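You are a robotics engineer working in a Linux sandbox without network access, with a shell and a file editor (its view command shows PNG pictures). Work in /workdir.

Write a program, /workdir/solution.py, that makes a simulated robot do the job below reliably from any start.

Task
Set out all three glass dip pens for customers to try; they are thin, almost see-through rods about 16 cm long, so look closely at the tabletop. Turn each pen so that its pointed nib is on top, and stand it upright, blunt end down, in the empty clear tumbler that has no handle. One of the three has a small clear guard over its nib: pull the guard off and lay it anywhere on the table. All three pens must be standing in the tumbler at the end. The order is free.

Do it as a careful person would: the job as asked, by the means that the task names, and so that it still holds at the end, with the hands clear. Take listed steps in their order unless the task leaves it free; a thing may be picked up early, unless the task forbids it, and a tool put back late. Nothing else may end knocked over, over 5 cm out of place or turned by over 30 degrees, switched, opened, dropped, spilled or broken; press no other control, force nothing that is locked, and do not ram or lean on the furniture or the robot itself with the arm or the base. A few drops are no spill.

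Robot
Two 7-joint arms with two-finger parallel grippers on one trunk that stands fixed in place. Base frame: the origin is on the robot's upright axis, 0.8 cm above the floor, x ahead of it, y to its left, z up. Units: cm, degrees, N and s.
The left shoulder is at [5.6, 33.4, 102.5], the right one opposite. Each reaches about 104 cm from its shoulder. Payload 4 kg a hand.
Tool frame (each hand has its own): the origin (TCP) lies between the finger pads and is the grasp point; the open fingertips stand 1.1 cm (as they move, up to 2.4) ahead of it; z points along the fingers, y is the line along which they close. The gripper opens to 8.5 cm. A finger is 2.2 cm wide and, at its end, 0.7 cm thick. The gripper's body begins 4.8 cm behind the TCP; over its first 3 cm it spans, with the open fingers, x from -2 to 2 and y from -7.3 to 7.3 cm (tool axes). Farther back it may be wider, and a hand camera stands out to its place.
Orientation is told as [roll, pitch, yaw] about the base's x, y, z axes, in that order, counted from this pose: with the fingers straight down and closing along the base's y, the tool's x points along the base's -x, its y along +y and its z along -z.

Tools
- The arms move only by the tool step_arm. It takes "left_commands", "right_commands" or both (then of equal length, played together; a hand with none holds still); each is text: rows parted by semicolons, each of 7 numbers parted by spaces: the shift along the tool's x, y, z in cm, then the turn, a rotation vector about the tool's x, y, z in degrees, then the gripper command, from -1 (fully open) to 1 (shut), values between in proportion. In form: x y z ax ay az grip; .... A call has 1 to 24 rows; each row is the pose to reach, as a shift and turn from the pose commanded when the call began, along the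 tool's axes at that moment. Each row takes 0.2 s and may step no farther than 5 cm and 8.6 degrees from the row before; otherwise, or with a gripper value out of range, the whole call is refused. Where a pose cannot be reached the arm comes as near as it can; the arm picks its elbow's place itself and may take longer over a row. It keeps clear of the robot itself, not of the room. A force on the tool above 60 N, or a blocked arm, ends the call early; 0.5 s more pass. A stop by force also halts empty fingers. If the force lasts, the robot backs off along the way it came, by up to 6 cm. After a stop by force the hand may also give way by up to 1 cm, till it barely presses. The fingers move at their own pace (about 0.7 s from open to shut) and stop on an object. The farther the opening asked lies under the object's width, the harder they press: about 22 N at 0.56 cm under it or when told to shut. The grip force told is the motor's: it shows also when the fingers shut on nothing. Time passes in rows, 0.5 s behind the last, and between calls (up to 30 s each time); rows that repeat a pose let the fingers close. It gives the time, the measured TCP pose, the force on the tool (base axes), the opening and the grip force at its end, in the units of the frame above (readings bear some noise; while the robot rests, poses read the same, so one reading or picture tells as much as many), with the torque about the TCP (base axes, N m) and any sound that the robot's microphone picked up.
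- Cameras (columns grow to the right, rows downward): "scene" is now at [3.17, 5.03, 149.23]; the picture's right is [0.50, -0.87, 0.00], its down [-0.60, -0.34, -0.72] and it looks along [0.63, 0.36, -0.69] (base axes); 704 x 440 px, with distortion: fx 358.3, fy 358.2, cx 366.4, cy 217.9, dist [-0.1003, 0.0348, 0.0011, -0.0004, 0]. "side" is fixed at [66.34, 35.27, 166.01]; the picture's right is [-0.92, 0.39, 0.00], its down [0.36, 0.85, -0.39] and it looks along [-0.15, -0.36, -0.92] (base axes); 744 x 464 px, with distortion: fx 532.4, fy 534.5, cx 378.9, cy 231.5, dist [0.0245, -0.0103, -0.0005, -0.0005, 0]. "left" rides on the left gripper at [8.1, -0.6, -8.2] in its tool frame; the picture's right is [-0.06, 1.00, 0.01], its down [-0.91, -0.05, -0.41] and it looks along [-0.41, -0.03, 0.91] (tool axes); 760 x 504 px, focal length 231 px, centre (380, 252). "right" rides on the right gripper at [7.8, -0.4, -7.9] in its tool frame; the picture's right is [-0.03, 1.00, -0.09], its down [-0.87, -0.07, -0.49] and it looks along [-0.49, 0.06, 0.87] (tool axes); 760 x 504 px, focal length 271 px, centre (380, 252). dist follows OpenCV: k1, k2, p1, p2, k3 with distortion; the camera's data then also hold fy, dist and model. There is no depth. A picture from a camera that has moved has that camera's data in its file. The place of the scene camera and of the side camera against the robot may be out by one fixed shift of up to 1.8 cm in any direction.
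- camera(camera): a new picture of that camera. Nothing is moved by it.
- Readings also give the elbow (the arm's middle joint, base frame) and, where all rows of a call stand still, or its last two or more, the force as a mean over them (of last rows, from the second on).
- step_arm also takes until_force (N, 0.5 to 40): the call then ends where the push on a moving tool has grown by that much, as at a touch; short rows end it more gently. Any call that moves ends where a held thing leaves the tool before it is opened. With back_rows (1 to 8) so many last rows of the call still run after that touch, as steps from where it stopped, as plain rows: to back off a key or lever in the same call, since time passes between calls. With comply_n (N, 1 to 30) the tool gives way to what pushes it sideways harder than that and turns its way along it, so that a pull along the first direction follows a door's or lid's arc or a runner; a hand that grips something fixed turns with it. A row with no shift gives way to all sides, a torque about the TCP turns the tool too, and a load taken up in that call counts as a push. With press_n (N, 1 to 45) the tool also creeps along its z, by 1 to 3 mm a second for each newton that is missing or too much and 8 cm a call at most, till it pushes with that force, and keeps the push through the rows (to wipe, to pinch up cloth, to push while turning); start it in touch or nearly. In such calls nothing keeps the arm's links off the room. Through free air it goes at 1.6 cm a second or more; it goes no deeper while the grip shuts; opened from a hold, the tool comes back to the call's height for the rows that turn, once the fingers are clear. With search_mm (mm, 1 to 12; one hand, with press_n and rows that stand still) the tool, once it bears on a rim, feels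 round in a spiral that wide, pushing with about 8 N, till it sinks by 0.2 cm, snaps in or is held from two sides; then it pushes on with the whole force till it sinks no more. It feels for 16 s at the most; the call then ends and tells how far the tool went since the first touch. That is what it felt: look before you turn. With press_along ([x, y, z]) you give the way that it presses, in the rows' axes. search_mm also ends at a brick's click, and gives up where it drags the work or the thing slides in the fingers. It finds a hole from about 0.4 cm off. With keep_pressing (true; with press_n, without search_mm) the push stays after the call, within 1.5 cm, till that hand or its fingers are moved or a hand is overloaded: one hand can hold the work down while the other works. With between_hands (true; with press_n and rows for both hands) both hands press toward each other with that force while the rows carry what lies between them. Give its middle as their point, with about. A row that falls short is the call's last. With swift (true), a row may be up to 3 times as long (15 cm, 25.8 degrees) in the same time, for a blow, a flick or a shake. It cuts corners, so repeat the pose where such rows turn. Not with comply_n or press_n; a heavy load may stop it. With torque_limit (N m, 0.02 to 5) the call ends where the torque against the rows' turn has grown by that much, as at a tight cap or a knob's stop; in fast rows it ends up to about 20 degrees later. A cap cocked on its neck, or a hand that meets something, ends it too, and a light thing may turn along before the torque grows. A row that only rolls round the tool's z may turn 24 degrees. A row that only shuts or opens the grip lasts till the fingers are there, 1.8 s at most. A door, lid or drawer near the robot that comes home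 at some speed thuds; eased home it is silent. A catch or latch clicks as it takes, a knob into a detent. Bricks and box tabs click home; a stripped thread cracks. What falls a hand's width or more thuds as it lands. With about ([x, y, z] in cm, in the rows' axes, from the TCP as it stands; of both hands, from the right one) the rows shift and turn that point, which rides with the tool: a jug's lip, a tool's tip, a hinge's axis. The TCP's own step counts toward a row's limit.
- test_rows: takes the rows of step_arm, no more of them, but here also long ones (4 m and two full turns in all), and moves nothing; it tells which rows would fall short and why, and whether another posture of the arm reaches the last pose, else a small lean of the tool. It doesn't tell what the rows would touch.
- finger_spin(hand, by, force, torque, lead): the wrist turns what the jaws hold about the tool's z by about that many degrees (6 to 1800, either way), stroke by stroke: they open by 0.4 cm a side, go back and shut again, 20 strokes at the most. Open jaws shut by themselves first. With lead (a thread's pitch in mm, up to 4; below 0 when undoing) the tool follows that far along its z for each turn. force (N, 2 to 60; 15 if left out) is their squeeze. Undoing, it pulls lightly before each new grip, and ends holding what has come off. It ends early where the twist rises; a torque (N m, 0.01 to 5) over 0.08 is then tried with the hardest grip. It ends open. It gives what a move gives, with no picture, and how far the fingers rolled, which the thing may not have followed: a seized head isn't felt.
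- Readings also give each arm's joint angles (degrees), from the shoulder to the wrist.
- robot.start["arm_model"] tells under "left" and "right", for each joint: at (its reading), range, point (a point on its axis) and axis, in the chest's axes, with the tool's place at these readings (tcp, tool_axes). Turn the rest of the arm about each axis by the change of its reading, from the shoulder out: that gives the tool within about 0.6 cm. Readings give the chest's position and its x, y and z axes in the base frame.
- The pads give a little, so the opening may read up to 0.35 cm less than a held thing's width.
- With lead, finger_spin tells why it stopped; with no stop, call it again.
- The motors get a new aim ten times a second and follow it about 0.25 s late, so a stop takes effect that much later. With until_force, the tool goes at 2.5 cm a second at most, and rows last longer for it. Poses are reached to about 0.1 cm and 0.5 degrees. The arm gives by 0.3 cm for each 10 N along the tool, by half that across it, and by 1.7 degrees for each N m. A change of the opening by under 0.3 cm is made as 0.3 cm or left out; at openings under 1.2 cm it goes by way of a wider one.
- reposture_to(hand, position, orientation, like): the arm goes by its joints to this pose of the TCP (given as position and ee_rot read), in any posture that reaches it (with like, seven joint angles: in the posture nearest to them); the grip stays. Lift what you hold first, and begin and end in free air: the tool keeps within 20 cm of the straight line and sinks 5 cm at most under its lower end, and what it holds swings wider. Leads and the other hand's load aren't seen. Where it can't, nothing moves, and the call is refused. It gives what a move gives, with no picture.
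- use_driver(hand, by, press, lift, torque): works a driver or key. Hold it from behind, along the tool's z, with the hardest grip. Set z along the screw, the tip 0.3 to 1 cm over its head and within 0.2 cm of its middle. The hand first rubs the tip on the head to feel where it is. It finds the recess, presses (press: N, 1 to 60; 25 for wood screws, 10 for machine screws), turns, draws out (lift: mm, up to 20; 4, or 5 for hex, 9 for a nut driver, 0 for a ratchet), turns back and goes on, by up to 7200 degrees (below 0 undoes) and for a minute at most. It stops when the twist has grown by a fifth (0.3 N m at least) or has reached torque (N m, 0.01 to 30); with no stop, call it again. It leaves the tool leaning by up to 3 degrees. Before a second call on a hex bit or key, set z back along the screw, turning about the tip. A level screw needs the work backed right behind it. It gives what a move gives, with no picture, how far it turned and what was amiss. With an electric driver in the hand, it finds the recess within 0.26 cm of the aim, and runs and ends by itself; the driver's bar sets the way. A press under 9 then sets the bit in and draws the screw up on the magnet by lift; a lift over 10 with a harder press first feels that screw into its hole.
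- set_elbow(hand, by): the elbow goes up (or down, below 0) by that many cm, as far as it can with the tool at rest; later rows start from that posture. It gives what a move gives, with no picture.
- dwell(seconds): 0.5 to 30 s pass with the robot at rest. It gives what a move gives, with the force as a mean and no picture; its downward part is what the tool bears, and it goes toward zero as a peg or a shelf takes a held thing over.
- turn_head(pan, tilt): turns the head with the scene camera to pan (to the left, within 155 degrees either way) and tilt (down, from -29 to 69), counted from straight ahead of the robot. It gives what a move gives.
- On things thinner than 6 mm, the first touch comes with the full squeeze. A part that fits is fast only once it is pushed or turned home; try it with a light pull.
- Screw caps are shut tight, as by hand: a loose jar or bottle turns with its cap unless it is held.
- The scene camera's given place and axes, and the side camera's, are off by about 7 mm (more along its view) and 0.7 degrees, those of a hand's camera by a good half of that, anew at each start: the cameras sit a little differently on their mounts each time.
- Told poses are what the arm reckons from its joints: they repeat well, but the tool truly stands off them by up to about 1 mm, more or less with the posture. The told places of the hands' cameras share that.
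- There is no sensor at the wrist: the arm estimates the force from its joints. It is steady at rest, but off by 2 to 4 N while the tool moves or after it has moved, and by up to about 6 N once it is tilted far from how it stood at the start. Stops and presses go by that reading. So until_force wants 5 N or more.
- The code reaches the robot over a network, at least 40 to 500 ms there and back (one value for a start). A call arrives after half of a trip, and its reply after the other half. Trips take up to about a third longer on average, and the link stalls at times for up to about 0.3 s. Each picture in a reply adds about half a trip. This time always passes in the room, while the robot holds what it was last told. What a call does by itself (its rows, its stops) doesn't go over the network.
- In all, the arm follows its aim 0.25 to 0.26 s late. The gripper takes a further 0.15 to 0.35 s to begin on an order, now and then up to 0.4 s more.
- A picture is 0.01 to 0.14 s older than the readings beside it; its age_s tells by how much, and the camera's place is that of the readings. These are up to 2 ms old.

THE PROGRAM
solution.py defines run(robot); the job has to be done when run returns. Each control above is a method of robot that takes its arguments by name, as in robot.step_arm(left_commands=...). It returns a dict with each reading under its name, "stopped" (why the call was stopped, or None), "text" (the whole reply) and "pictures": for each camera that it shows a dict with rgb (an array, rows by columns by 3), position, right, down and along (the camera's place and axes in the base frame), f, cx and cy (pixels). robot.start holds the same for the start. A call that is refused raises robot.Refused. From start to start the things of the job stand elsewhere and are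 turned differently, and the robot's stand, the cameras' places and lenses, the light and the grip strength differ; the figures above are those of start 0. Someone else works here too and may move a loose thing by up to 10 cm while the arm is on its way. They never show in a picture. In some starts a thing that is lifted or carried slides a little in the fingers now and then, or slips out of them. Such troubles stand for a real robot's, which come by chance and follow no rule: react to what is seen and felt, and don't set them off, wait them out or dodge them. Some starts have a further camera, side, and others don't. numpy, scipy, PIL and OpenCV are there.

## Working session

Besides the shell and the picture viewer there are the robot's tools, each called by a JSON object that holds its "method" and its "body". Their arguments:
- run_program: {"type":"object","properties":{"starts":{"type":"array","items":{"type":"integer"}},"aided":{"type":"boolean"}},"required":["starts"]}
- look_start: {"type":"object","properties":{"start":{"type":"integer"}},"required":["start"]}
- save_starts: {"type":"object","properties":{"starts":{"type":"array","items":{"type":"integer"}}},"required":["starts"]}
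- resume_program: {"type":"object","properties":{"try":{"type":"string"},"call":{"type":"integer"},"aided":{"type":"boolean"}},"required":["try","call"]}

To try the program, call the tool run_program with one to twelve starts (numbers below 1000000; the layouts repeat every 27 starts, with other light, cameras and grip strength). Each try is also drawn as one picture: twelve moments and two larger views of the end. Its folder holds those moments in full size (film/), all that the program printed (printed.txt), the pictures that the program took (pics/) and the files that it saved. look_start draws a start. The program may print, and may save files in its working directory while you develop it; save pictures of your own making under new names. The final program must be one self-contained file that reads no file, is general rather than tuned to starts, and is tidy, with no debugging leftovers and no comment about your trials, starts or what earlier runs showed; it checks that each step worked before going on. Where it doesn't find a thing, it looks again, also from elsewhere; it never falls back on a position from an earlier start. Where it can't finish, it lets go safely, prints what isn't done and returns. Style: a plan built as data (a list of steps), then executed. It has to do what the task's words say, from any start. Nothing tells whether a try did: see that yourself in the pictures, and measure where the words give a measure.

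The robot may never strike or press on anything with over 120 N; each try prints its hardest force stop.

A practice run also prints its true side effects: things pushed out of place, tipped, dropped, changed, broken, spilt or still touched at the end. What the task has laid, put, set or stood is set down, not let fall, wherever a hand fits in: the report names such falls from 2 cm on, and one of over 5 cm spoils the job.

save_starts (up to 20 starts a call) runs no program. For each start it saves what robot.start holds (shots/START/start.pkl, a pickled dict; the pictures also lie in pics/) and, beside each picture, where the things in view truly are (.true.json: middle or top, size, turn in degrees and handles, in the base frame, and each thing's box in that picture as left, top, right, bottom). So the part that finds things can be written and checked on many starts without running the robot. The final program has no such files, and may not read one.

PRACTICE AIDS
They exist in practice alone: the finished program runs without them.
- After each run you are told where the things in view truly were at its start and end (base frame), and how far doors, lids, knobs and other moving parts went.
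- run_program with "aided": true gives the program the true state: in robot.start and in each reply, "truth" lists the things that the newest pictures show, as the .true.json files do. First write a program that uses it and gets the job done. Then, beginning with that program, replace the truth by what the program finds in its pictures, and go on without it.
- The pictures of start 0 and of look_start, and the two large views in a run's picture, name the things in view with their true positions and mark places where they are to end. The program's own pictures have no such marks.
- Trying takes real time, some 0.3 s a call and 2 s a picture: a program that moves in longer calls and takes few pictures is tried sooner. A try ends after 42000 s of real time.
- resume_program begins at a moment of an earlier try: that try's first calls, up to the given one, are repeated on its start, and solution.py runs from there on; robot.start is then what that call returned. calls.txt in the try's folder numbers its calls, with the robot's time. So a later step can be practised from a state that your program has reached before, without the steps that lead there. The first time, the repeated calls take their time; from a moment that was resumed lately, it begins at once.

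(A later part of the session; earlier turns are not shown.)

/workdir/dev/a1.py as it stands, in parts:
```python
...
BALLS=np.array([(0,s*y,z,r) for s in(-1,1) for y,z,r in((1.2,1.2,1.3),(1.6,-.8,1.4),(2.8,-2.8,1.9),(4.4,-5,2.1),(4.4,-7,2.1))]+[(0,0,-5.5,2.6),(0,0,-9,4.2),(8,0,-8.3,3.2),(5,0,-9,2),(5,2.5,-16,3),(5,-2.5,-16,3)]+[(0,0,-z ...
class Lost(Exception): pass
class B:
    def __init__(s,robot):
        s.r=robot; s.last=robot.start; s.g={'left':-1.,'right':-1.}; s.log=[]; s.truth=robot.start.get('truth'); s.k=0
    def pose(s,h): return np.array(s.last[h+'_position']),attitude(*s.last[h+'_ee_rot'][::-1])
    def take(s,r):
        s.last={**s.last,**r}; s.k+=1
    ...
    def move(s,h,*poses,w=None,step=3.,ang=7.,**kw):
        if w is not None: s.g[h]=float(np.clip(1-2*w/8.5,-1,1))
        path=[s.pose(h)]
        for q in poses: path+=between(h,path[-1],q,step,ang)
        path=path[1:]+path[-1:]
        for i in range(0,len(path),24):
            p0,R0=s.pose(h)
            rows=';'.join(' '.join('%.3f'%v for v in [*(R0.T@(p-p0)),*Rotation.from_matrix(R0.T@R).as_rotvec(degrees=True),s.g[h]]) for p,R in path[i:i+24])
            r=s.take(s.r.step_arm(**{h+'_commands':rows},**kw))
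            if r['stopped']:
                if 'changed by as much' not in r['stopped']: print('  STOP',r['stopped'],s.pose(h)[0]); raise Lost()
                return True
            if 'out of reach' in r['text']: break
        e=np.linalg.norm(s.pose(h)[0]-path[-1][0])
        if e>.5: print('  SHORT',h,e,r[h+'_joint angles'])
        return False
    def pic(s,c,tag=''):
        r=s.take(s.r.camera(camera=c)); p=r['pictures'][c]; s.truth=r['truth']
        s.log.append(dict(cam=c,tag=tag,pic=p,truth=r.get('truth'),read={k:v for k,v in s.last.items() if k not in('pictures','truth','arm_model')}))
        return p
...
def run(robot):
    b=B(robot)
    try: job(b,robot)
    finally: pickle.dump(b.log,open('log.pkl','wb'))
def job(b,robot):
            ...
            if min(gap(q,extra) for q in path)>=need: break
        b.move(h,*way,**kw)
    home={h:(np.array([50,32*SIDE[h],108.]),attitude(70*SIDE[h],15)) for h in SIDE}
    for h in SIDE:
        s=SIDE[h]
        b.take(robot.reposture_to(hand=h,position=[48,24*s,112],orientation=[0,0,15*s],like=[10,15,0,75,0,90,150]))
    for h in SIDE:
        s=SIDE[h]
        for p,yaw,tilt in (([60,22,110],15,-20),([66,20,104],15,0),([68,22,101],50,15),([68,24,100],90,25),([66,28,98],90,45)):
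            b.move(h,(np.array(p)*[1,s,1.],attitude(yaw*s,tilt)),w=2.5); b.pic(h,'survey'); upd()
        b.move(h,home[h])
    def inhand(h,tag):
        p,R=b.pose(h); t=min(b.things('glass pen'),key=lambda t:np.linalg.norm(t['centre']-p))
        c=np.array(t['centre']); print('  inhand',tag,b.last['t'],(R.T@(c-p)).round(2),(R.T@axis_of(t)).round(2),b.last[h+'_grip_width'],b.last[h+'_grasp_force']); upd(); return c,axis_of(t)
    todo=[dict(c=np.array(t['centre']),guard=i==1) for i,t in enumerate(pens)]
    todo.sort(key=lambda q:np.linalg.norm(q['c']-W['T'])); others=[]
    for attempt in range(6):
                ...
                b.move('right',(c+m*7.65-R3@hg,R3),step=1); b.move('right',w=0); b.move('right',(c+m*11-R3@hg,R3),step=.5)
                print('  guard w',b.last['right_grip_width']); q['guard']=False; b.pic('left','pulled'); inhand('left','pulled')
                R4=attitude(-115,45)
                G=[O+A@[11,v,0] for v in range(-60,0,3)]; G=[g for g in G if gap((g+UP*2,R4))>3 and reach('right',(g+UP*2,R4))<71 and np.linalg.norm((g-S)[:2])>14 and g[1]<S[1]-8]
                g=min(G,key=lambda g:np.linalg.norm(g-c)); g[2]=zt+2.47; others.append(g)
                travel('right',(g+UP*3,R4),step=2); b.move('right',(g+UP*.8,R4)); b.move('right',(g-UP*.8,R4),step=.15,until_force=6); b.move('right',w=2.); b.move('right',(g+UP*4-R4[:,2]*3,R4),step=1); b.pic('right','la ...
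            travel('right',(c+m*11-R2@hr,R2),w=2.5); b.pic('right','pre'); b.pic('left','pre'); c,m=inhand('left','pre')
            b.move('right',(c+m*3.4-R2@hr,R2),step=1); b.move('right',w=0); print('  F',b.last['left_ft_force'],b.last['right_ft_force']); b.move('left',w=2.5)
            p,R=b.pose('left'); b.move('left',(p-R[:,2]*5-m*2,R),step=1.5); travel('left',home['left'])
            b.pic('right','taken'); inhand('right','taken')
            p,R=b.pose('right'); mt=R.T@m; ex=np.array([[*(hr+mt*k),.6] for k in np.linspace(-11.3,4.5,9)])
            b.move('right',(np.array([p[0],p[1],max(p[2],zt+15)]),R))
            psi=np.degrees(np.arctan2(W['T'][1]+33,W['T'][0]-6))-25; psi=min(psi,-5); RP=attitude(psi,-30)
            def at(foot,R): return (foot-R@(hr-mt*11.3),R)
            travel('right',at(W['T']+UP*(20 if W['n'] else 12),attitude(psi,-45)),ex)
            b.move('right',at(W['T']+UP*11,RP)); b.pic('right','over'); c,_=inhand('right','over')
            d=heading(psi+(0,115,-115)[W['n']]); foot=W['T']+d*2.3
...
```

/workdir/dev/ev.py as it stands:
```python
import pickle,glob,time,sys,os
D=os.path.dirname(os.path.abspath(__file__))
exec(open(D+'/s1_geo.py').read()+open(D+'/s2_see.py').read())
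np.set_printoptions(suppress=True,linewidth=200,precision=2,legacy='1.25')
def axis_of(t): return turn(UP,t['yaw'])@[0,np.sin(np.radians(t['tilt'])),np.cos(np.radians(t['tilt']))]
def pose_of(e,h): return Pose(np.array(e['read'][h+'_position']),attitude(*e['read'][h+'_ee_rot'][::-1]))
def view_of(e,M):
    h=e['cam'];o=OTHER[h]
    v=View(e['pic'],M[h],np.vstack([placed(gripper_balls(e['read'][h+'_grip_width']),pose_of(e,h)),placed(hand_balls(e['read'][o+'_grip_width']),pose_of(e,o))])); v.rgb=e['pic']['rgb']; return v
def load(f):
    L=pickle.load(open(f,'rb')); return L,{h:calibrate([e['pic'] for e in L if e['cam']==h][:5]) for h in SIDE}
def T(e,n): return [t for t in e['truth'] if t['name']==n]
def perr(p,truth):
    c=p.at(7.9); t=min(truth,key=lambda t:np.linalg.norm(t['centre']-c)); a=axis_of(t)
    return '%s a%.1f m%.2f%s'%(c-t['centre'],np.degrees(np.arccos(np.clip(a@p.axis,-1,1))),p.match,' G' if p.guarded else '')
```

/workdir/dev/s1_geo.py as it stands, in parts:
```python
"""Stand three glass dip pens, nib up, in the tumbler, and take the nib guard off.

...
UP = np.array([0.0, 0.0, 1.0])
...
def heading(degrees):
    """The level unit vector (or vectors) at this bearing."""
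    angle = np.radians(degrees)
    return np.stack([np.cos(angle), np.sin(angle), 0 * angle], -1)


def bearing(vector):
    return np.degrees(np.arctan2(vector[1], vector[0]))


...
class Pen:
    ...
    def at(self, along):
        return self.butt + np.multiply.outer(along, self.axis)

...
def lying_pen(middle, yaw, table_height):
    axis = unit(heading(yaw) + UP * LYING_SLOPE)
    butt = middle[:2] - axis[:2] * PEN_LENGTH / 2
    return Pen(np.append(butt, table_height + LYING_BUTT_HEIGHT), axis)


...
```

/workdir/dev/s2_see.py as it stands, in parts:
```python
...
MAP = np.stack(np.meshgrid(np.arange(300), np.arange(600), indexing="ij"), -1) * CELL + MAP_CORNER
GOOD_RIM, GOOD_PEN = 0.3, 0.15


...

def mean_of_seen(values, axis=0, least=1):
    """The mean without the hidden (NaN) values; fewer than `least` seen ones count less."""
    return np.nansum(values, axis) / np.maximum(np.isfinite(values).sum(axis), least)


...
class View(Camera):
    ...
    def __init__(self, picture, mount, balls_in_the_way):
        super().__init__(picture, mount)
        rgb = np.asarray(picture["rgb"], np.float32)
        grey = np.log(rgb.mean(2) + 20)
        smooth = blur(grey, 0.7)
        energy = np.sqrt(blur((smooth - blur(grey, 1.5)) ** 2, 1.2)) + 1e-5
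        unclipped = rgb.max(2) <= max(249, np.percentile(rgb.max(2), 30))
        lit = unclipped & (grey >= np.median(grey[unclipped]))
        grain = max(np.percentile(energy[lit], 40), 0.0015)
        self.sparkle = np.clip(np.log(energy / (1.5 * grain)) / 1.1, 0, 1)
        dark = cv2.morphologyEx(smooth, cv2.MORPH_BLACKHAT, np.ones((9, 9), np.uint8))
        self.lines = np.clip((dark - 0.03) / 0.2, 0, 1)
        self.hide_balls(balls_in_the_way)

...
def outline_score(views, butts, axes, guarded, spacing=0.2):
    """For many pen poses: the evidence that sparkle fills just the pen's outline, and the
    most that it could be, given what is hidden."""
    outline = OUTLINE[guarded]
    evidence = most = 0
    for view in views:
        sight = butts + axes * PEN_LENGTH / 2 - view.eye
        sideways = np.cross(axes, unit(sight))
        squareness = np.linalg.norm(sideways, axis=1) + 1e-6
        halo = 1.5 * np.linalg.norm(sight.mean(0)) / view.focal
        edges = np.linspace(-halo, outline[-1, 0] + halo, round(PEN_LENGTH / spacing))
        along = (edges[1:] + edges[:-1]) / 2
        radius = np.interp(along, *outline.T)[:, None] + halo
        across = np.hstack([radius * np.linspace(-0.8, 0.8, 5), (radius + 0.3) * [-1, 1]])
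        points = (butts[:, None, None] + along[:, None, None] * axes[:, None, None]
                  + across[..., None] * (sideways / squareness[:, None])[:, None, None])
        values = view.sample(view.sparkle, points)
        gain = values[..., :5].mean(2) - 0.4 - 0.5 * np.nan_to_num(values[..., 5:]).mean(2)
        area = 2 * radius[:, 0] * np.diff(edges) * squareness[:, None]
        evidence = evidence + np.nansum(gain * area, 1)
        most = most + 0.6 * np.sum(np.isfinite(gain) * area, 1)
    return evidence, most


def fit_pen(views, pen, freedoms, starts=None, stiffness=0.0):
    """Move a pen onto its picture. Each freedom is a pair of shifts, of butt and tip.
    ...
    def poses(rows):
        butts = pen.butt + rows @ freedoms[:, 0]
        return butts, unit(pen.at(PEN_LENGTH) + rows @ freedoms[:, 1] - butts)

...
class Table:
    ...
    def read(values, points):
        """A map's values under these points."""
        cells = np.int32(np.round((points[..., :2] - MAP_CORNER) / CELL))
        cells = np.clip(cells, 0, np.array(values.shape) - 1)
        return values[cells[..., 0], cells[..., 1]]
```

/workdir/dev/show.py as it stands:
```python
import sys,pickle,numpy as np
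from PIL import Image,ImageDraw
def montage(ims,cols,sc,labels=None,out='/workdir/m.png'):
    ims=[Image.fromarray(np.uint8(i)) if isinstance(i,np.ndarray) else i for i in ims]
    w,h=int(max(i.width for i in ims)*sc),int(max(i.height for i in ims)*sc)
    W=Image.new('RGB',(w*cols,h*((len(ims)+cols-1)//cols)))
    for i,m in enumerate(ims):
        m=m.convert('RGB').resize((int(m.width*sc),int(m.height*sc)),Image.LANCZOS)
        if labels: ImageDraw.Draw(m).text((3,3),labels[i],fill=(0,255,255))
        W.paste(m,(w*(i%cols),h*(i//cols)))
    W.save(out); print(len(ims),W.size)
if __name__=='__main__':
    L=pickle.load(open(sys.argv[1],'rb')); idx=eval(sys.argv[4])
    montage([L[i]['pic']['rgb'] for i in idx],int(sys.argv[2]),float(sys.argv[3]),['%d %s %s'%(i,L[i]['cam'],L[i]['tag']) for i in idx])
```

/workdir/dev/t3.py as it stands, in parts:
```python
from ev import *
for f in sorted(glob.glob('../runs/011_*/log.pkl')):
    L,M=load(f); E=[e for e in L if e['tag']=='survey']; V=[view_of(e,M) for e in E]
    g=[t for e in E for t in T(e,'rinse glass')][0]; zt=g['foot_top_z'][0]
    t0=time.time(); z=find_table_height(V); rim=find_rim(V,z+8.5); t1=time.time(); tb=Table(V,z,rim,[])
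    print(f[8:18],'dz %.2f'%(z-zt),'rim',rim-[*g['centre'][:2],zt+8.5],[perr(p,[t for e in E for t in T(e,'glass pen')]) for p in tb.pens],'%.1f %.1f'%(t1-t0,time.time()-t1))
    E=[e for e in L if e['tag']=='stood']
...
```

View /workdir/m.png

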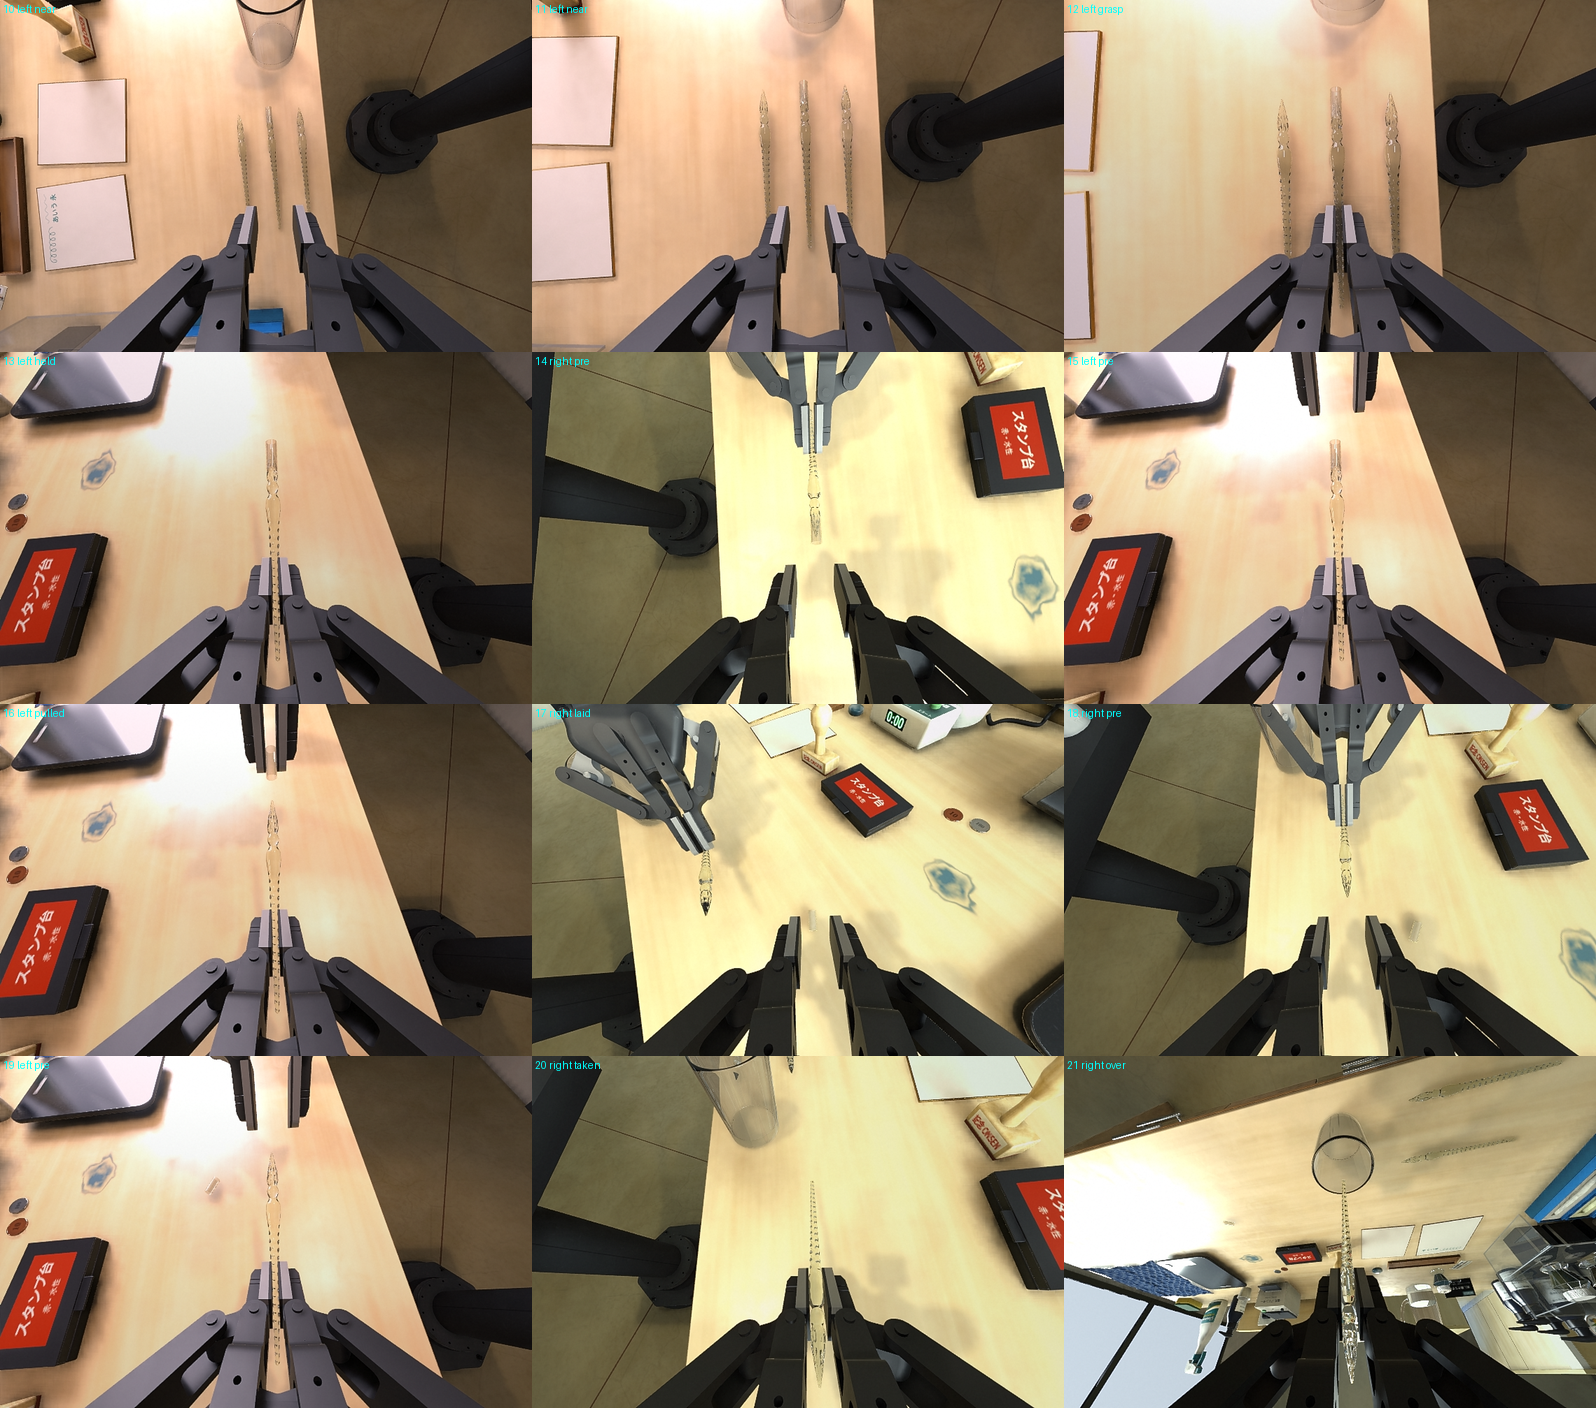

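```bash
cd /workdir/dev && cat > t4.py <<'EOF'
from ev import *
from show import montage
L,M=load('../runs/011_start3/log.pkl')
ims=[];lab=[]
for i in (11,13,14,16,18,20):
    v=view_of(L[i],M); s=v.sparkle
    im=np.dstack([np.nan_to_num(s)*255]*3); im[np.isnan(s)]=v.rgb[np.isnan(s)]*[1,.6,.6]+[60,0,0]
    ims.append(im.clip(0,255)); lab.append(str(i))
montage(ims,2,1,lab)
EOF
python t4.py
```

```text
6 (1520, 1512)
```

View /workdir/m.png

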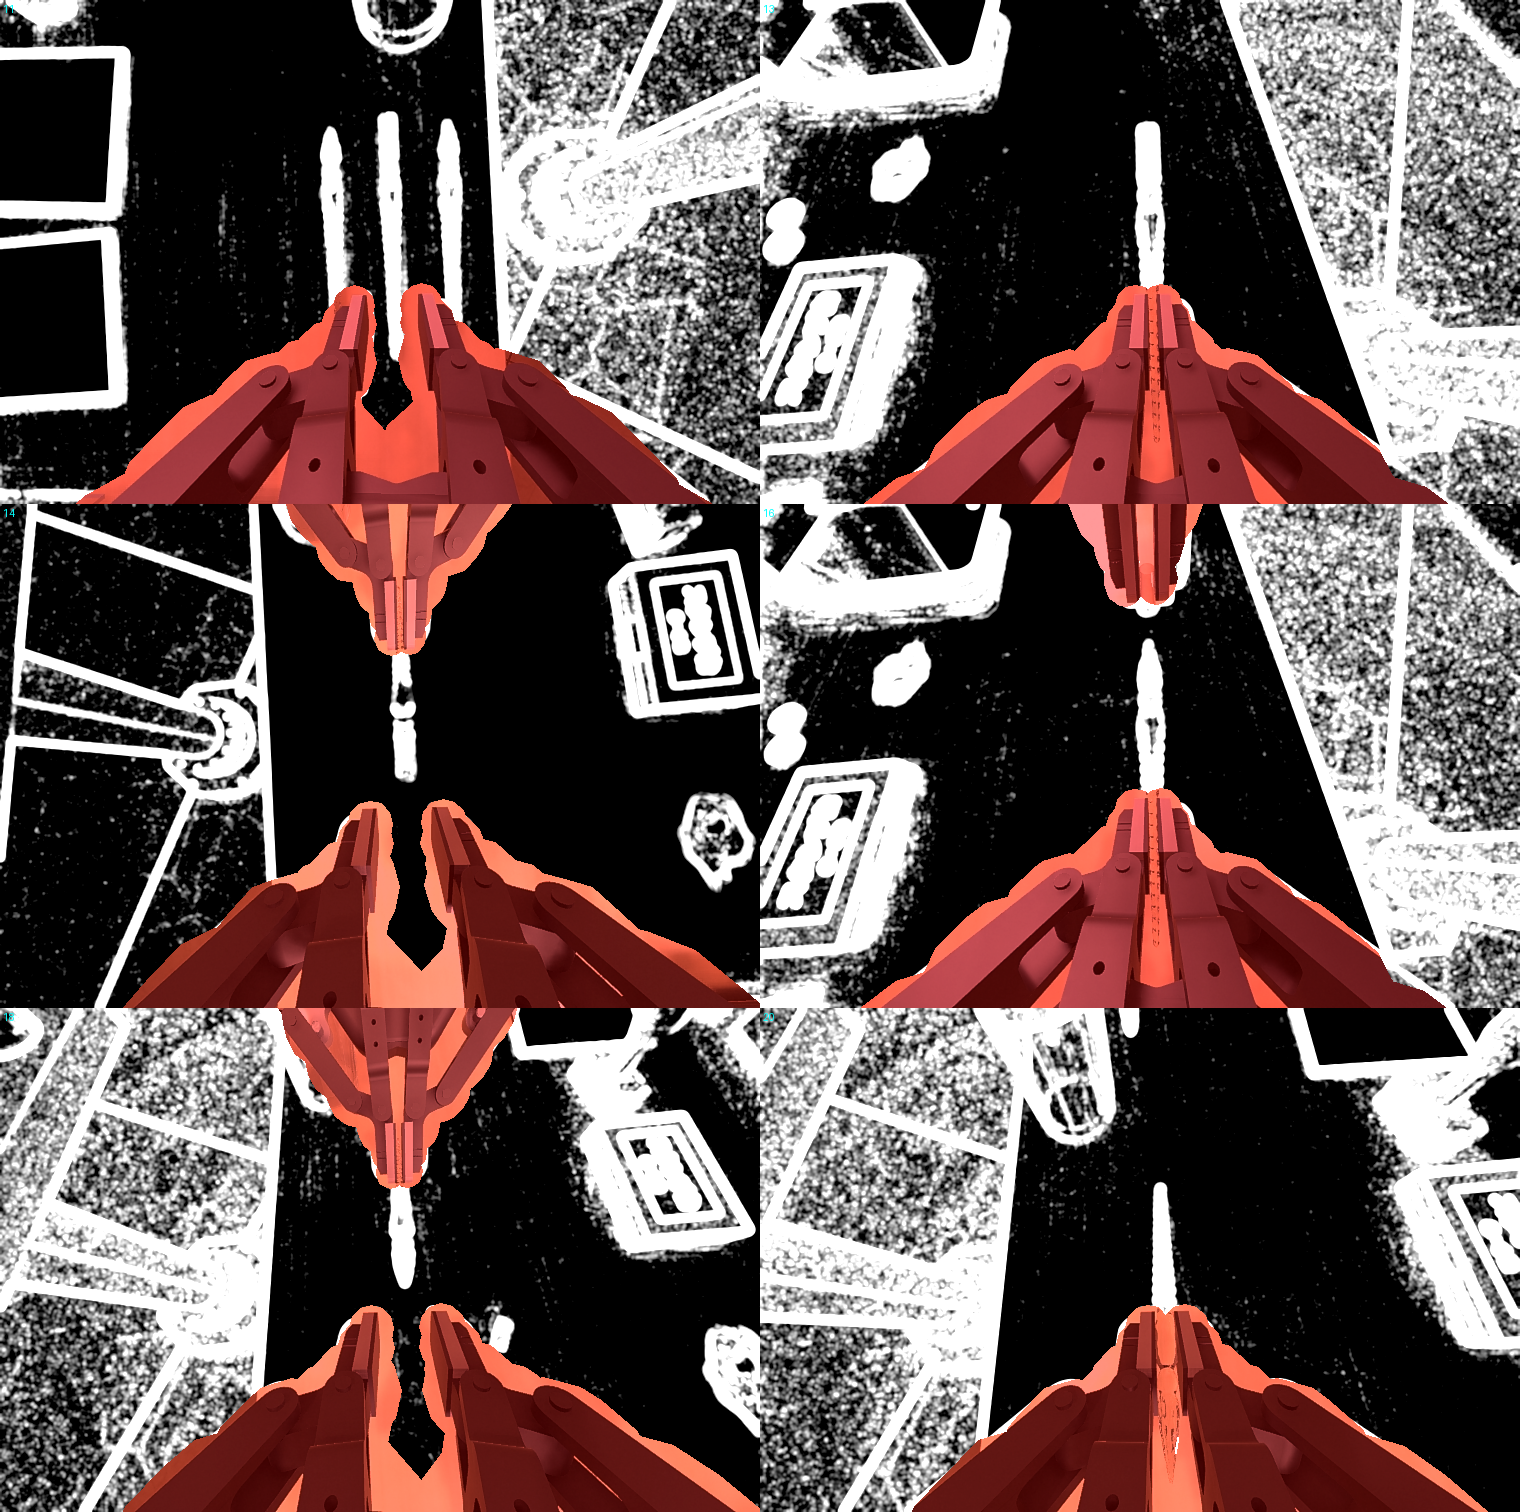

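```bash
cd /workdir/dev && python - <<'EOF'
s=open('s2_see.py').read()
s=s.replace("""        self.sparkle = np.clip(np.log(energy / (1.5 * grain)) / 1.1, 0, 1)
""","""        level = np.maximum(1.5 * grain, LV * cv2.dilate(energy, disc(4)))
        sparkle = np.clip(np.log(energy / level) / 1.1, 0, 1)
        self.sparkle = cv2.morphologyEx(sparkle, cv2.MORPH_CLOSE, disc(CL))
""")
s=s.replace("""def mean_of_seen(""","""def disc(radius):
    return cv2.getStructuringElement(cv2.MORPH_ELLIPSE, (2 * radius + 1,) * 2)


def mean_of_seen(""")
s=s.replace("GOOD_RIM, GOOD_PEN = 0.3, 0.15","GOOD_RIM, GOOD_PEN = 0.3, 0.15\nLV, CL, HALO = 0.25, 1, 1.5").replace("halo = 1.5 *","halo = HALO *")
open('s2_see.py','w').write(s)
EOF
cat > t5.py <<'EOF'
import ev
from ev import *
data=[load(f) for f in sorted(glob.glob('../runs/011_*/log.pkl'))]
for LV,CL,HALO in ((0,0,2.5),(.25,1,1.5),(.25,1,2),(.25,2,2),(.2,1,2),(.3,1,1.5),(.25,1,2.5)):
    ev.LV,ev.CL,ev.HALO=LV,CL,HALO
    R={True:[],False:[]}; H={True:[],False:[]}; err=[]; herr=[]; ms=[]
    for L,M in data:
        zt=[t for e in L for t in T(e,'rinse glass')][0]['foot_top_z'][0]
        for i,e in enumerate(L):
            if e['tag']=='near' and L[i+1]['tag']=='grasp':
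                V=[view_of(x,M) for x in (L[i-1],e)]; P=pose_of(L[i+1],'left').place
                t=min(T(e,'glass pen'),key=lambda t:np.linalg.norm(t['centre']-P)); a=axis_of(t); c=np.array(t['centre']); yaw=bearing(a)
                G=any(np.linalg.norm(g['centre']-(c+7.3*a))<1 for g in T(e,'nib guard'))
                ahead,aside=heading(yaw),heading(yaw+90); F={}
                for g in (False,True):
                    F[g]=fit_pen(V,replace(lying_pen(c,yaw,zt),guarded=g),[(ahead,ahead),(aside,0*UP),(0*UP,aside)])
                R[G].append(F[True][0]-F[False][0]); err.append([*((F[G][1].at(7.9)-c)@np.array([ahead,aside]).T)]); ms.append(F[G][1].match)
            if e['tag'] in('held','pulled'):
                V=[view_of(e,M)]; P=pose_of(e,'left'); t=min(T(e,'glass pen'),key=lambda t:np.linalg.norm(t['centre']-P.place)); a=axis_of(t); c=np.array(t['centre'])
                G=any(np.linalg.norm(g['centre']-(c+7.3*a))<1 for g in T(e,'nib guard')); F={}
                for g in (False,True): F[g]=fit_pen(V,Pen(c-7.9*a,a,g),[(a,a),(0*UP,P.axes[:,1])])
                H[G].append(F[True][0]-F[False][0]); herr.append((F[G][1].at(7.9)-c)@a)
    print(LV,CL,HALO,'near G',np.sort(R[True]),'U',np.sort(R[False])[::-1][:6],'err',np.mean(err,0),np.std(err,0),'m',np.min(ms).round(2))
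    print('     held G',np.sort(H[True]),'U',np.sort(H[False])[::-1][:6],np.mean(herr).round(2),np.std(herr).round(2))
EOF
python t5.py
```

```text
0 0 2.5 near G [0.51 0.91 1.32 2.07 2.15 2.3 ] U [ 0.56  0.46  0.2   0.06 -0.2  -0.3 ] err [-0.04 -0.06] [0.1  0.09] m 0.61
     held G [0.2  0.27 0.29 0.29 0.49 0.55] U [-0.09 -0.1  -0.11 -0.12 -0.14 -0.15] 0.03 0.21
0.25 1 1.5 near G [0.43 0.47 0.48 0.53 0.68 0.78] U [-0.33 -0.47 -0.7  -0.72 -0.79 -0.83] err [ 0.03 -0.06] [0.12 0.1 ] m 0.25
     held G [0.09 0.19 0.22 0.28 0.28 0.29] U [-0.22 -0.23 -0.25 -0.27 -0.28 -0.31] -0.02 0.14
0.25 1 2 near G [0.   0.18 0.2  0.22 0.34 0.56] U [-0.64 -0.65 -0.79 -0.97 -1.04 -1.08] err [-0.01 -0.06] [0.14 0.1 ] m 0.18
     held G [0.02 0.11 0.12 0.18 0.22 0.25] U [-0.15 -0.27 -0.27 -0.29 -0.33 -0.34] -0.06 0.17
0.25 2 2 near G [0.21 0.28 0.35 0.41 0.52 0.63] U [-0.6  -0.68 -0.76 -0.79 -0.99 -1.  ] err [-0.01 -0.07] [0.19 0.1 ] m 0.33
     held G [0.06 0.07 0.15 0.16 0.27 0.28] U [-0.25 -0.28 -0.28 -0.3  -0.3  -0.33] -0.04 0.14
0.2 1 2 near G [0.54 0.63 0.76 0.83 0.94 0.99] U [-0.32 -0.44 -0.68 -0.73 -0.76 -0.85] err [ 0.04 -0.06] [0.12 0.1 ] m 0.41
     held G [0.13 0.17 0.25 0.28 0.3  0.4 ] U [-0.22 -0.25 -0.28 -0.31 -0.31 -0.32] -0.01 0.18
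0.3 1 1.5 near G [-0.06  0.    0.05  0.14  0.2   0.37] U [-0.63 -0.71 -0.77 -0.81 -0.93 -0.99] err [ 0.   -0.06] [0.14 0.1 ] m 0.05
     held G [-0.01  0.08  0.1   0.14  0.2   0.21] U [-0.14 -0.17 -0.18 -0.18 -0.24 -0.25] -0.07 0.17
0.25 1 2.5 near G [-0.09  0.06  0.09  0.11  0.14  0.33] U [-0.74 -0.77 -0.81 -1.03 -1.16 -1.17] err [-0.06 -0.07] [0.17 0.1 ] m 0.13
     held G [-0.05  0.01  0.02  0.11  0.14  0.34] U [-0.17 -0.21 -0.25 -0.25 -0.28 -0.3 ] -0.13 0.17
```

```bash
cd /workdir && grep -l test_rows dev/*.py; grep -rh -i "test_rows" runs/*/calls.txt | head -3 | cut -c1-300; cat dev/e3.py | head -40; head -c 2500 runs/004_start1/printed.txt; python - <<'EOF'
import pickle
s=pickle.load(open('/workdir/shots/0/start.pkl','rb'))
import json
print(json.dumps(s['arm_model']['right'],default=lambda a:a.tolist()))
EOF
```

```text
def run(robot):
    b=B(robot); b.g={'left':1,'right':1}
    print(robot.start['text'])
    zt=80.7; n=np.array([0,-1.,0])
    RR=ori(-90,45)
    p=np.array([78,-14,zt+4.5]); b.move('right',p)
    b.move('right',p-Z*2.3,step=0.2,until_force=5)
    b.move('right',w=2.5); b.move('right',p+Z*2,step=1); b.pic('right','laid'); show(b)
    c=np.array([66,0.6,83.7]); 
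    RR=ori(-90,60); hold=np.array([0,0,1.2])
    pr=c+n*3.4+Z*0.1-RR@hold
    b.move('right',pr+n*7,RR,w=2.5); b.pic('right','ho');b.pic('left','ho')
    b.move('right',pr,step=1,until_force=8);b.pic('right','ho');b.pic('left','ho');b.pic('scene')
    r=b.move('right',w=0); print(r['left_ft_force'])
    b.move('left',w=2.5)
    pl,RL=b.pose('left'); b.move('left',pl-n*3+Z*3);b.pic('left','ho'); b.move('left',pl-n*20+Z*15);b.pic('right','ho'); show(b)
    b.move('right',pr+Z*22)
    T=np.array([73.7,-35.2,zt]); RP=ori(-40,-30)
    b.move('right',T+Z*22-RP@hold,RP); b.pic('right','over'); show(b)
    b.move('right',T+Z*14-RP@hold,step=0.5,until_force=5); b.pic('right','in'); show(b)
    b.move('right',T+Z*11-RP@hold,step=0.15,until_force=5); b.pic('right','in');b.pic('scene'); show(b)
    p,_=b.pose('right'); foot=p+RP@hold-Z*11.3+Z*0.15
    for lean in (16,):
        R=ori(-40,-30+lean); up=R@RP.T@Z
        b.move('right',foot+up*11.3-R@hold,R,step=0.5); b.pic('right','in');b.pic('scene'); show(b)
    b.move('right',w=2.5);b.pic('right','in'); show(b)
    p,R=b.pose('right'); b.move('right',p-R[:,2]*8,step=1); b.pic('right','in'); show(b)
    b.take(robot.dwell(seconds=20)); b.pic('side','in'); show(b)
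    b.save()
taken
move right t 61.5 [ 78.   -14.03  85.19] err 0.03 0.0 F [-1.7, 3.8, 0.0] w 0.84 43.0 [-3.4, 77.3, -6.2, 21.6, -39.1, 84.6, 97.0]  []
move right t 64.9 [ 77.99 -13.94  83.19] err 0.30 0.0 F [-1.2, 2.4, 1.6] w 0.84 42.9 [-3.4, 78.5, -6.5, 22.5, -39.0, 83.0, 98.4] stopped in row 13 (right hand): the force on the tool changed by as much as was asked; the commanded pose now  []
move right t 66.4 [ 77.99 -13.94  83.18] err 0.01 0.0 F [-1.4, 2.2, 0.9] w 2.55 0.0 [-3.4, 78.5, -6.5, 22.5, -39.0, 83.0, 98.4]  []
move right t 68.2 [ 77.99 -13.99  87.24] err 0.04 0.1 F [0.0, 2.4, 0.2] w 2.55 0.1 [-3.4, 76.2, -6.7, 20.4, -38.6, 86.2, 95.3]  []
   TRUTH [('glass p', [66.0, 0.6, 83.7], -180.0, 88, [82.9, 84.5]), ('rinse g', [73.7, -35.2, 84.9], 50.0, 0, [80.7, 89.2]), ('glass p', [65.2, 11.6, 81.1], 173.0, 88, [80.3, 81.9]), ('glass p', [73.2, 10.7, 81.1], 173.0, 88, [80.3, 81.9]), ('nib gua', [78.0, -12.6, 81.2], 180.0, 90, [80.7, 81.7])]
move right t 70.1 [ 65.96 -10.89  84.43] err 0.07 0.1 F [-2.1, 3.4, -0.2] w 2.55 0.0 [-13.6, 64.8, -18.6, 70.6, -49.7, 63.4, 124.9]  []
move right t 73.8 [66.07 -3.78 84.32] err 0.12 0.1 F [-1.0, 1.8, 0.6] w 2.55 0.1 [-7.7, 65.2, -20.6, 70.5, -51.6, 57.6, 122.5]  []
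move right t 75.6 [66.06 -3.81 84.34] err 0.04 0.1 F [-1.2, 1.8, 0.8] w 0.99 42.8 [-7.8, 65.2, -20.6, 70.5, -51.6, 57.6, 122.5]  []
[0.4, 2.7, 0.2]
move left t 77.0 [66.04  2.44 85.97] err 0.00 0.0 F [0.1, 2.7, 0.6] w 2.49 0.1 [10.1, 55.0, -13.8, 60.6, -14.9, 58.4, 79.9]  []
move left t 78.1 [66.01  5.39 88.91] err 0.08 0.0 F [0.4, 2.1, 0.8] w 2.49 0.1 [7.1, 52.0, -14.3, 61.1, -14.8, 61.7, 81.1]  []
move left t 80.3 [ 66.06  22.51 101.06] err 0.12 0.0 F [-1.7, 3.0, 1.5] w 2.49 0.0 [-9.2, 44.5, -15.7, 53.4, -14.4, 82.5, 89.8]  []
   TRUTH [('glass p', [66.0, 0.6, 83.7], -180.0, 88, [82.9, 84.5]), ('rinse g', [73.7, -35.2, 84.9], 50.0, 0, [80.7, 89.2]), ('glass p', [65.2, 11.6, 81.1], 173.0, 88, [80.3, 81.9]), ('glass p', [73.2, 10.7, 81.1], 173.0, 88, [80.3, 81.9]), ('nib gua', [78.0, -12.6, 81.2], 180.0, 90, [80.7, 81.7])]
move right t 82.8 [ 65.94  -3.88 106.43] err 0.08 0.1 F [-2.2, 1.5, -0.6] w 0.99 42.8 [-6.8, 47.5, -19.6, 62.2, -48.4, 71.9, 100.0]  []
move right t 86.5 [ 73.31 -34.81 103.77] err 0.08 0.3 F [-0.7, -1.0, -1.7] w 0.99 42.5 [12.8, 36.7, 9.4, 63.6, 17.9, 60.0, 127.4]  []
   TRUTH [('glass p', [73.8, -35.2, 99.3], -129.0, 2, [91.4, 107.2]), ('rinse g', [73.7, -35.2, 84.9], 50.0, 0, [80.7, 89.2]), ('glass p', [65.2, 11.6, 81.1], 173.0, 88, [80.3, 81.9]){"at": [40.77, 14.9, -1.6, 74.0, 0.41, 91.11, 137.67], "range": [[-175.0, 175.0], [-126.0, 126.0], [-175.0, 175.0], [2.0, 145.0], [-175.0, 175.0], [-117.0, 117.0], [-175.0, 175.0]], "point": [[6.0, -33.0, -12.84], [6.35, -33.41, 0.0], [10.86, -30.36, 20.33], [14.53, -26.35, 40.67], [29.51, -11.85, 41.07], [37.34, -4.71, 41.28], [37.32, -4.7, 24.53]], "axis": [[0.0, 0.0, 1.0], [-0.653, 0.7573, 0.0], [-0.1948, -0.1679, -0.9664], [-0.6732, 0.7394, 0.0072], [-0.7394, -0.673, -0.0193], [-0.6731, 0.7395, 0.0], [0.0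, 0.0, 1.0]], "slides": [false, false, false, false, false, false, false], "tcp": [37.32, -4.7, 10.33], "tool_axes": [[-1.0, 0.0004, 0.0001], [0.0004, 1.0, 0.0], [0.0, 0.0, -1.0]]}
```

```bash
cd /workdir && cp solution.py dev/last_solution.py && cat > solution.py <<'EOF'
import time
def run(robot):
    robot.reposture_to(hand='right',position=[48,-24,112],orientation=[0,0,-15],like=[10,15,0,75,0,90,150])
    for rows in ('-10 0 5 0 0 0 -1;-20 0 10 0 20 0 -1','-10 0 5 0 0 0 -1;-50 0 10 0 0 0 -1;0 0 0 0 0 0 -1','0 0 0 0 0 -90 -1','0 40 0 0 0 0 -1','0 0 0 0 70 0 -1'):
        t=time.time(); r=robot.test_rows(right_commands=rows)
        print({k:v for k,v in r.items() if k not in('pictures',) and not k.startswith(('left','right','chest','head'))},round(time.time()-t,2))
EOF
```

```text
(no output)
```

{"method": "run_program", "body": {"starts": [0], "aided": true}}

```text
start 0: the program ran to its end; ended at 2 s after 6 calls; force stops 0; side effects: none; picture: runs/012_start0/film.png
truly, at the start (base frame, cm): glass pen middle [64.9, 19.5, 79.6], turned -175.0 degrees; rinse glass middle [73.3, 4.0, 83.5], turned 171.0 degrees; glass pen middle [60.9, 19.1, 79.6], turned -175.0 degrees; glass pen middle [68.9, 19.9, 79.6], turned -175.0 degrees
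truly, at the end (base frame, cm): glass pen middle [64.9, 19.5, 79.6], turned -175.0 degrees; rinse glass middle [73.3, 4.0, 83.5], turned 171.0 degrees; glass pen middle [60.9, 19.1, 79.6], turned -175.0 degrees; glass pen middle [68.9, 19.9, 79.6], turned -175.0 degrees
 'size': [1.0, 1.0, 15.8], 'yaw': -175.0, 'tilt': 88, 'foot_top_z': [78.8, 80.4]}]} 0.24
{'stopped': None, 'text': 'right hand would fall short: row 1 (row 1: joint 6, 7 at its end (1 is at the shoulder); short by 0.1 cm and 16.0 degrees; another posture of the arm reaches the last pose)', 'truth': [{'name': 'glass pen', 'centre': [64.9, 19.5, 79.6], 'size': [1.0, 1.0, 15.8], 'yaw': -175.0, 'tilt': 88, 'foot_top_z': [78.8, 80.4]}, {'name': 'rinse glass', 'centre': [73.3, 4.0, 83.5], 'size': [7.0, 6.8, 8.5], 'yaw': 171.0, 'tilt': 0, 'foot_top_z': [79.2, 87.7]}, {'name': 'glass pen', 'centre': [60.9, 19.1, 79.6], 'size': [1.0, 1.0, 15.8], 'yaw': -175.0, 'tilt': 88, 'foot_top_z': [78.8, 80.4]}, {'name': 'glass pen', 'centre': [68.9, 19.9, 79.6], 'size': [1.0, 1.0, 15.8], 'yaw': -175.0, 'tilt': 88, 'foot_top_z': [78.8, 80.4]}]} 0.21
{'stopped': None, 'text': 'right hand would fall short: row 1 (row 1: joint 6 at its end (1 is at the shoulder); short by 11.7 cm and 0.0 degrees; no clear posture reaches the last pose from here; it does with the tool turned by [15.0, -26.0, 0.0] degrees about the base axes)', 'truth': [{'name': 'glass pen', 'centre': [64.9, 19.5, 79.6], 'size': [1.0, 1.0, 15.8], 'yaw': -175.0, 'tilt': 88, 'foot_top_z': [78.8, 80.4]}, {'name': 'rinse glass', 'centre': [73.3, 4.0, 83.5], 'size': [7.0, 6.8, 8.5], 'yaw': 171.0, 'tilt': 0, 'foot_top_z': [79.2, 87.7]}, {'name': 'glass pen', 'centre': [60.9, 19.1, 79.6], 'size': [1.0, 1.0, 15.8], 'yaw': -175.0, 'tilt': 88, 'foot_top_z': [78.8, 80.4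]}, {'name': 'glass pen', 'centre': [68.9, 19.9, 79.6], 'size': [1.0, 1.0, 15.8], 'yaw': -175.0, 'tilt': 88, 'foot_top_z': [78.8, 80.4]}]} 0.24
{'stopped': None, 'text': 'right hand would fall short: row 1 (row 1: joint 6 at its end (1 is at the shoulder); short by 0.0 cm and 45.0 degrees; no clear posture reaches the last pose from here; it does with the tool turned by [10.0, -3.0, -28.0] degrees about the base axes)', 'truth': [{'name': 'glass pen', 'centre': [64.9, 19.5, 79.6], 'size': [1.0, 1.0, 15.8], 'yaw': -175.0, 'tilt': 88, 'foot_top_z': [78.8, 80.4]}, {'name': 'rinse glass', 'centre': [73.3, 4.0, 83.5], 'size': [7.0, 6.8, 8.5], 'yaw': 171.0, 'tilt': 0, 'foot_top_z': [79.2, 87.7]}, {'name': 'glass pen', 'centre': [60.9, 19.1, 79.6], 'size': [1.0, 1.0, 15.8], 'yaw': -175.0, 'tilt': 88, 'foot_top_z': [78.8, 80.4]}, {'name': 'glass pen', 'centre': [68.9, 19.9, 79.6], 'size': [1.0, 1.0, 15.8], 'yaw': -175.0, 'tilt': 88, 'foot_top_z': [78.8, 80.4]}]} 0.18
```

```bash
cd /workdir && cut -c1-260 runs/012_start0/printed.txt | head -3; grep -h "stood\|spot\|SHORT\|  !" runs/011_start*/printed.txt | cut -c1-220 | head -50
```

```text
{'stopped': None, 'text': 'right hand would fall short: row 2 (row 2: joint 6 at its end (1 is at the shoulder); short by 3.4 cm and 6.0 degrees; no clear posture reaches the last pose from here; it does with the tool turned by [14.0, -26.0, -7.0] degrees abou
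{'stopped': None, 'text': 'right hand would fall short: row 2, 3 (row 2: the arm is stretched; short by 26.2 cm and 0.0 degrees; another posture of the arm reaches the last pose)', 'truth': [{'name': 'glass pen', 'centre': [64.9, 19.5, 79.6], 'size': [1.0, 1.0
{'stopped': None, 'text': 'right hand would fall short: row 1 (row 1: joint 6, 7 at its end (1 is at the shoulder); short by 0.1 cm and 16.0 degrees; another posture of the arm reaches the last pose)', 'truth': [{'name': 'glass pen', 'centre': [64.9, 19.5, 79.
spot (8, -12, 4, 90, 0) 46.3
  inhand spot 49.6 [ 0.87 -0.02  2.95] [ 0.92 -0.    0.39] 0.53 25.4
stood [([65.0, 25.0, 80.3], 88), ([68.0, -19.5, 87.4], 37), ([68.9, 25.4, 80.3], 88)] [-25.2, 26.6, -13.7, 93.8, -46.6, 41.9, 125.3]
spot (5, -12, 4, 90, 20) 114.4
  inhand spot 117.2 [0.84 0.   2.91] [0.92 0.01 0.39] 0.53 26.1
  ! 82 128.1 ['heard: pop']
  ! 101 161.6 ['right hand out of reach, approached as far as the arm can: row 4 (row 4: joint 4 at its end (1 is at the shoulder); short by 2.1 cm and 0.0 degrees)']
  SHORT right 28.815714330340057 [18.4, 68.0, -13.5, 2.2, -22.4, 94.3, 63.2]
stood [([65.2, -16.4, 88.9], 6), ([68.0, -19.5, 87.4], 37), ([68.9, 25.4, 80.3], 88)] [-27.6, 27.1, -17.2, 93.2, -43.7, 41.6, 123.1]
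spot (5, 4, 4, 70, 0) 205.4
  inhand spot 207.5 [0.81 0.01 2.89] [0.92 0.01 0.39] 0.53 25.5
stood [([65.3, -16.4, 88.9], 6), ([68.0, -19.5, 87.4], 37), ([64.1, -21.5, 88.9], 7)] [-20.1, 25.9, -6.3, 94.0, -50.3, 44.0, 127.6]
spot (5, -32, 4, 90, 20) 46.7
  inhand spot 54.4 [ 0.86 -0.15  2.97] [0.91 0.01 0.4 ] 0.53 28.3
  ! 43 64.0 ['heard: pop']
stood [([69.6, 6.6, 88.9], 7), ([63.1, 23.5, 80.3], 88), ([71.0, 24.0, 80.3], 88)] [2.0, 29.1, -23.3, 91.5, -12.3, 19.6, 72.1]
spot (2, -32, 16, 90, 20) 137.4
  inhand spot 145.4 [ 0.88 -0.08  2.95] [0.92 0.01 0.39] 0.53 28.4
stood [([69.6, 6.8, 88.9], 10), ([65.6, 9.7, 88.9], 7), ([71.0, 24.0, 80.3], 88)] [-2.4, 30.5, -30.6, 91.0, 0.9, 19.8, 60.7]
spot (2, -32, 16, 90, 20) 210.1
  inhand spot 218.2 [ 1.04 -0.01  2.95] [ 0.91 -0.    0.41] 0.53 28.1
stood [([68.8, 6.8, 87.5], 37), ([65.6, 9.8, 88.9], 7), ([65.2, 4.6, 89.0], 5)] [-5.6, 31.7, -35.8, 90.4, 8.6, 20.8, 54.7]
spot (2, 8, 4, 70, 0) 49.2
  inhand spot 51.4 [ 0.87 -0.    2.95] [0.92 0.02 0.39] 0.51 31.9
  ! 42 63.1 ['heard: pop']
stood [([69.7, -0.4, 89.1], 6), ([62.1, 23.1, 80.4], 88), ([70.0, 23.8, 80.4], 88)] [1.5, 25.7, -9.8, 94.3, -41.3, 27.1, 103.3]
spot (2, -16, 20, 90, 20) 137.5
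  inhand spot 142.0 [0.86 0.02 3.  ] [0.92 0.01 0.39] 0.51 32.6
  ! 100 160.7 ['right hand out of reach, approached as far as the arm can: row 4 (row 4: joint 4 at its end (1 is at the shoulder); short by 1.0 cm and 0.0 degrees)']
  SHORT right 6.677232281739894 [14.0, 61.7, -7.6, 2.2, -30.0, 101.7, 63.0]
stood [([69.7, -0.4, 89.1], 6), ([65.6, 2.6, 89.1], 4), ([70.0, 23.8, 80.4], 88)] [-0.4, 26.0, -12.9, 94.1, -37.6, 26.2, 100.1]
spot (2, 0, 20, 90, 0) 206.4
  inhand spot 209.6 [ 0.77 -0.07  3.01] [ 0.91 -0.01  0.4 ] 0.51 32.2
stood [([69.7, -0.4, 89.1], 6), ([65.7, 2.6, 89.1], 4), ([65.4, -2.7, 89.1], 4)] [0.5, 25.9, -11.7, 94.3, -39.2, 26.3, 101.2]
spot (8, -16, 4, 90, 0) 50.9
  inhand spot 54.6 [0.82 0.02 2.89] [0.92 0.   0.39] 0.51 25.9
stood [([64.3, 14.6, 80.0], 88), ([64.3, -33.5, 88.7], 6), ([68.3, 14.6, 80.0], 88)] [-44.4, 29.1, -17.6, 90.8, -42.5, 53.2, 134.5]
spot (5, -16, 4, 90, 20) 125.9
  inhand spot 129.2 [0.9  0.02 2.91] [ 0.92 -0.    0.39] 0.51 25.4
  ! 82 140.2 ['heard: pop']
stood [([61.7, -29.4, 88.7], 6), ([64.3, -33.5, 88.7], 6), ([68.3, 14.6, 80.0], 88)] [-53.5, 31.6, -32.4, 90.3, -32.8, 49.1, 127.1]
spot (5, 4, 4, 90, 0) 227.9
  inhand spot 229.8 [0.84 0.01 2.92] [0.92 0.01 0.39] 0.51 25.4
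stood [([63.3, -31.3, 87.1], 37), ([64.3, -33.4, 88.7], 7), ([59.7, -33.2, 87.2], 36)] [-59.1, 34.5, -42.4, 89.7, -24.5, 47.0, 121.1]
spot (8, -16, 4, 90, 0) 40.8
  inhand spot 45.5 [ 0.9  -0.01  2.89] [ 0.9  -0.01  0.43] 0.52 20.8
stood [([61.4, 15.8, 81.3], 88), ([62.6, -3.1, 88.5], 37), ([65.4, 16.0, 81.3], 88)] [-13.4, 19.1, -24.9, 104.7, -38.5, 24.3, 103.8]
spot (5, 8, 12, 90, 20) 107.7
  inhand spot 110.1 [1.   0.03 2.95] [ 0.92 -0.    0.39] 0.52 20.3
  ! 82 120.9 ['heard: pop']
```

```bash
cd /workdir && python - <<'EOF'
s=open('dev/a1.py').read()
s=s.replace("class Lost(Exception): pass","""class Lost(Exception): pass
import builtins
OUT=[]
def print(*a):
    t=' '.join(map(str,a)); OUT.append(t)
    if any(k in t for k in('MOVED','STOP')): builtins.print(t[:150])""")
s=s.replace("finally: pickle.dump(b.log,open('log.pkl','wb'))","finally: pickle.dump(b.log,open('log.pkl','wb')); open('out.txt','w').write('\\n'.join(OUT))")
s=s.replace("(([60,22,110],15,-20),([66,20,104],15,0),([68,22,101],50,15),([68,24,100],90,25),([66,28,98],90,45))","(([58,28,112],10,0),([64,12,105],10,-5),([65,22,103],50,15),([68,24,103],90,25),([66,36,103],90,45))")
s=s.replace("b.move('left',(p-R[:,2]*5-m*2,R),step=1.5); travel","b.move('left',(p-R[:,2]*5-m*2,R),(p-R[:,2]*5-m*9,R),step=1.5); b.pic('left','given'); travel")
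s=s.replace("if 'out of reach' in r['text']: break","if 'out of reach' in r['text'] and np.linalg.norm(s.pose(h)[0]-path[-1][0])>2 and not kw.get('until_force') and len(poses)>1: return s.move(h,poses[-1])")
open('solution.py','w').write(s); open('dev/a2.py','w').write(s)
EOF
```

```text
(no output)
```

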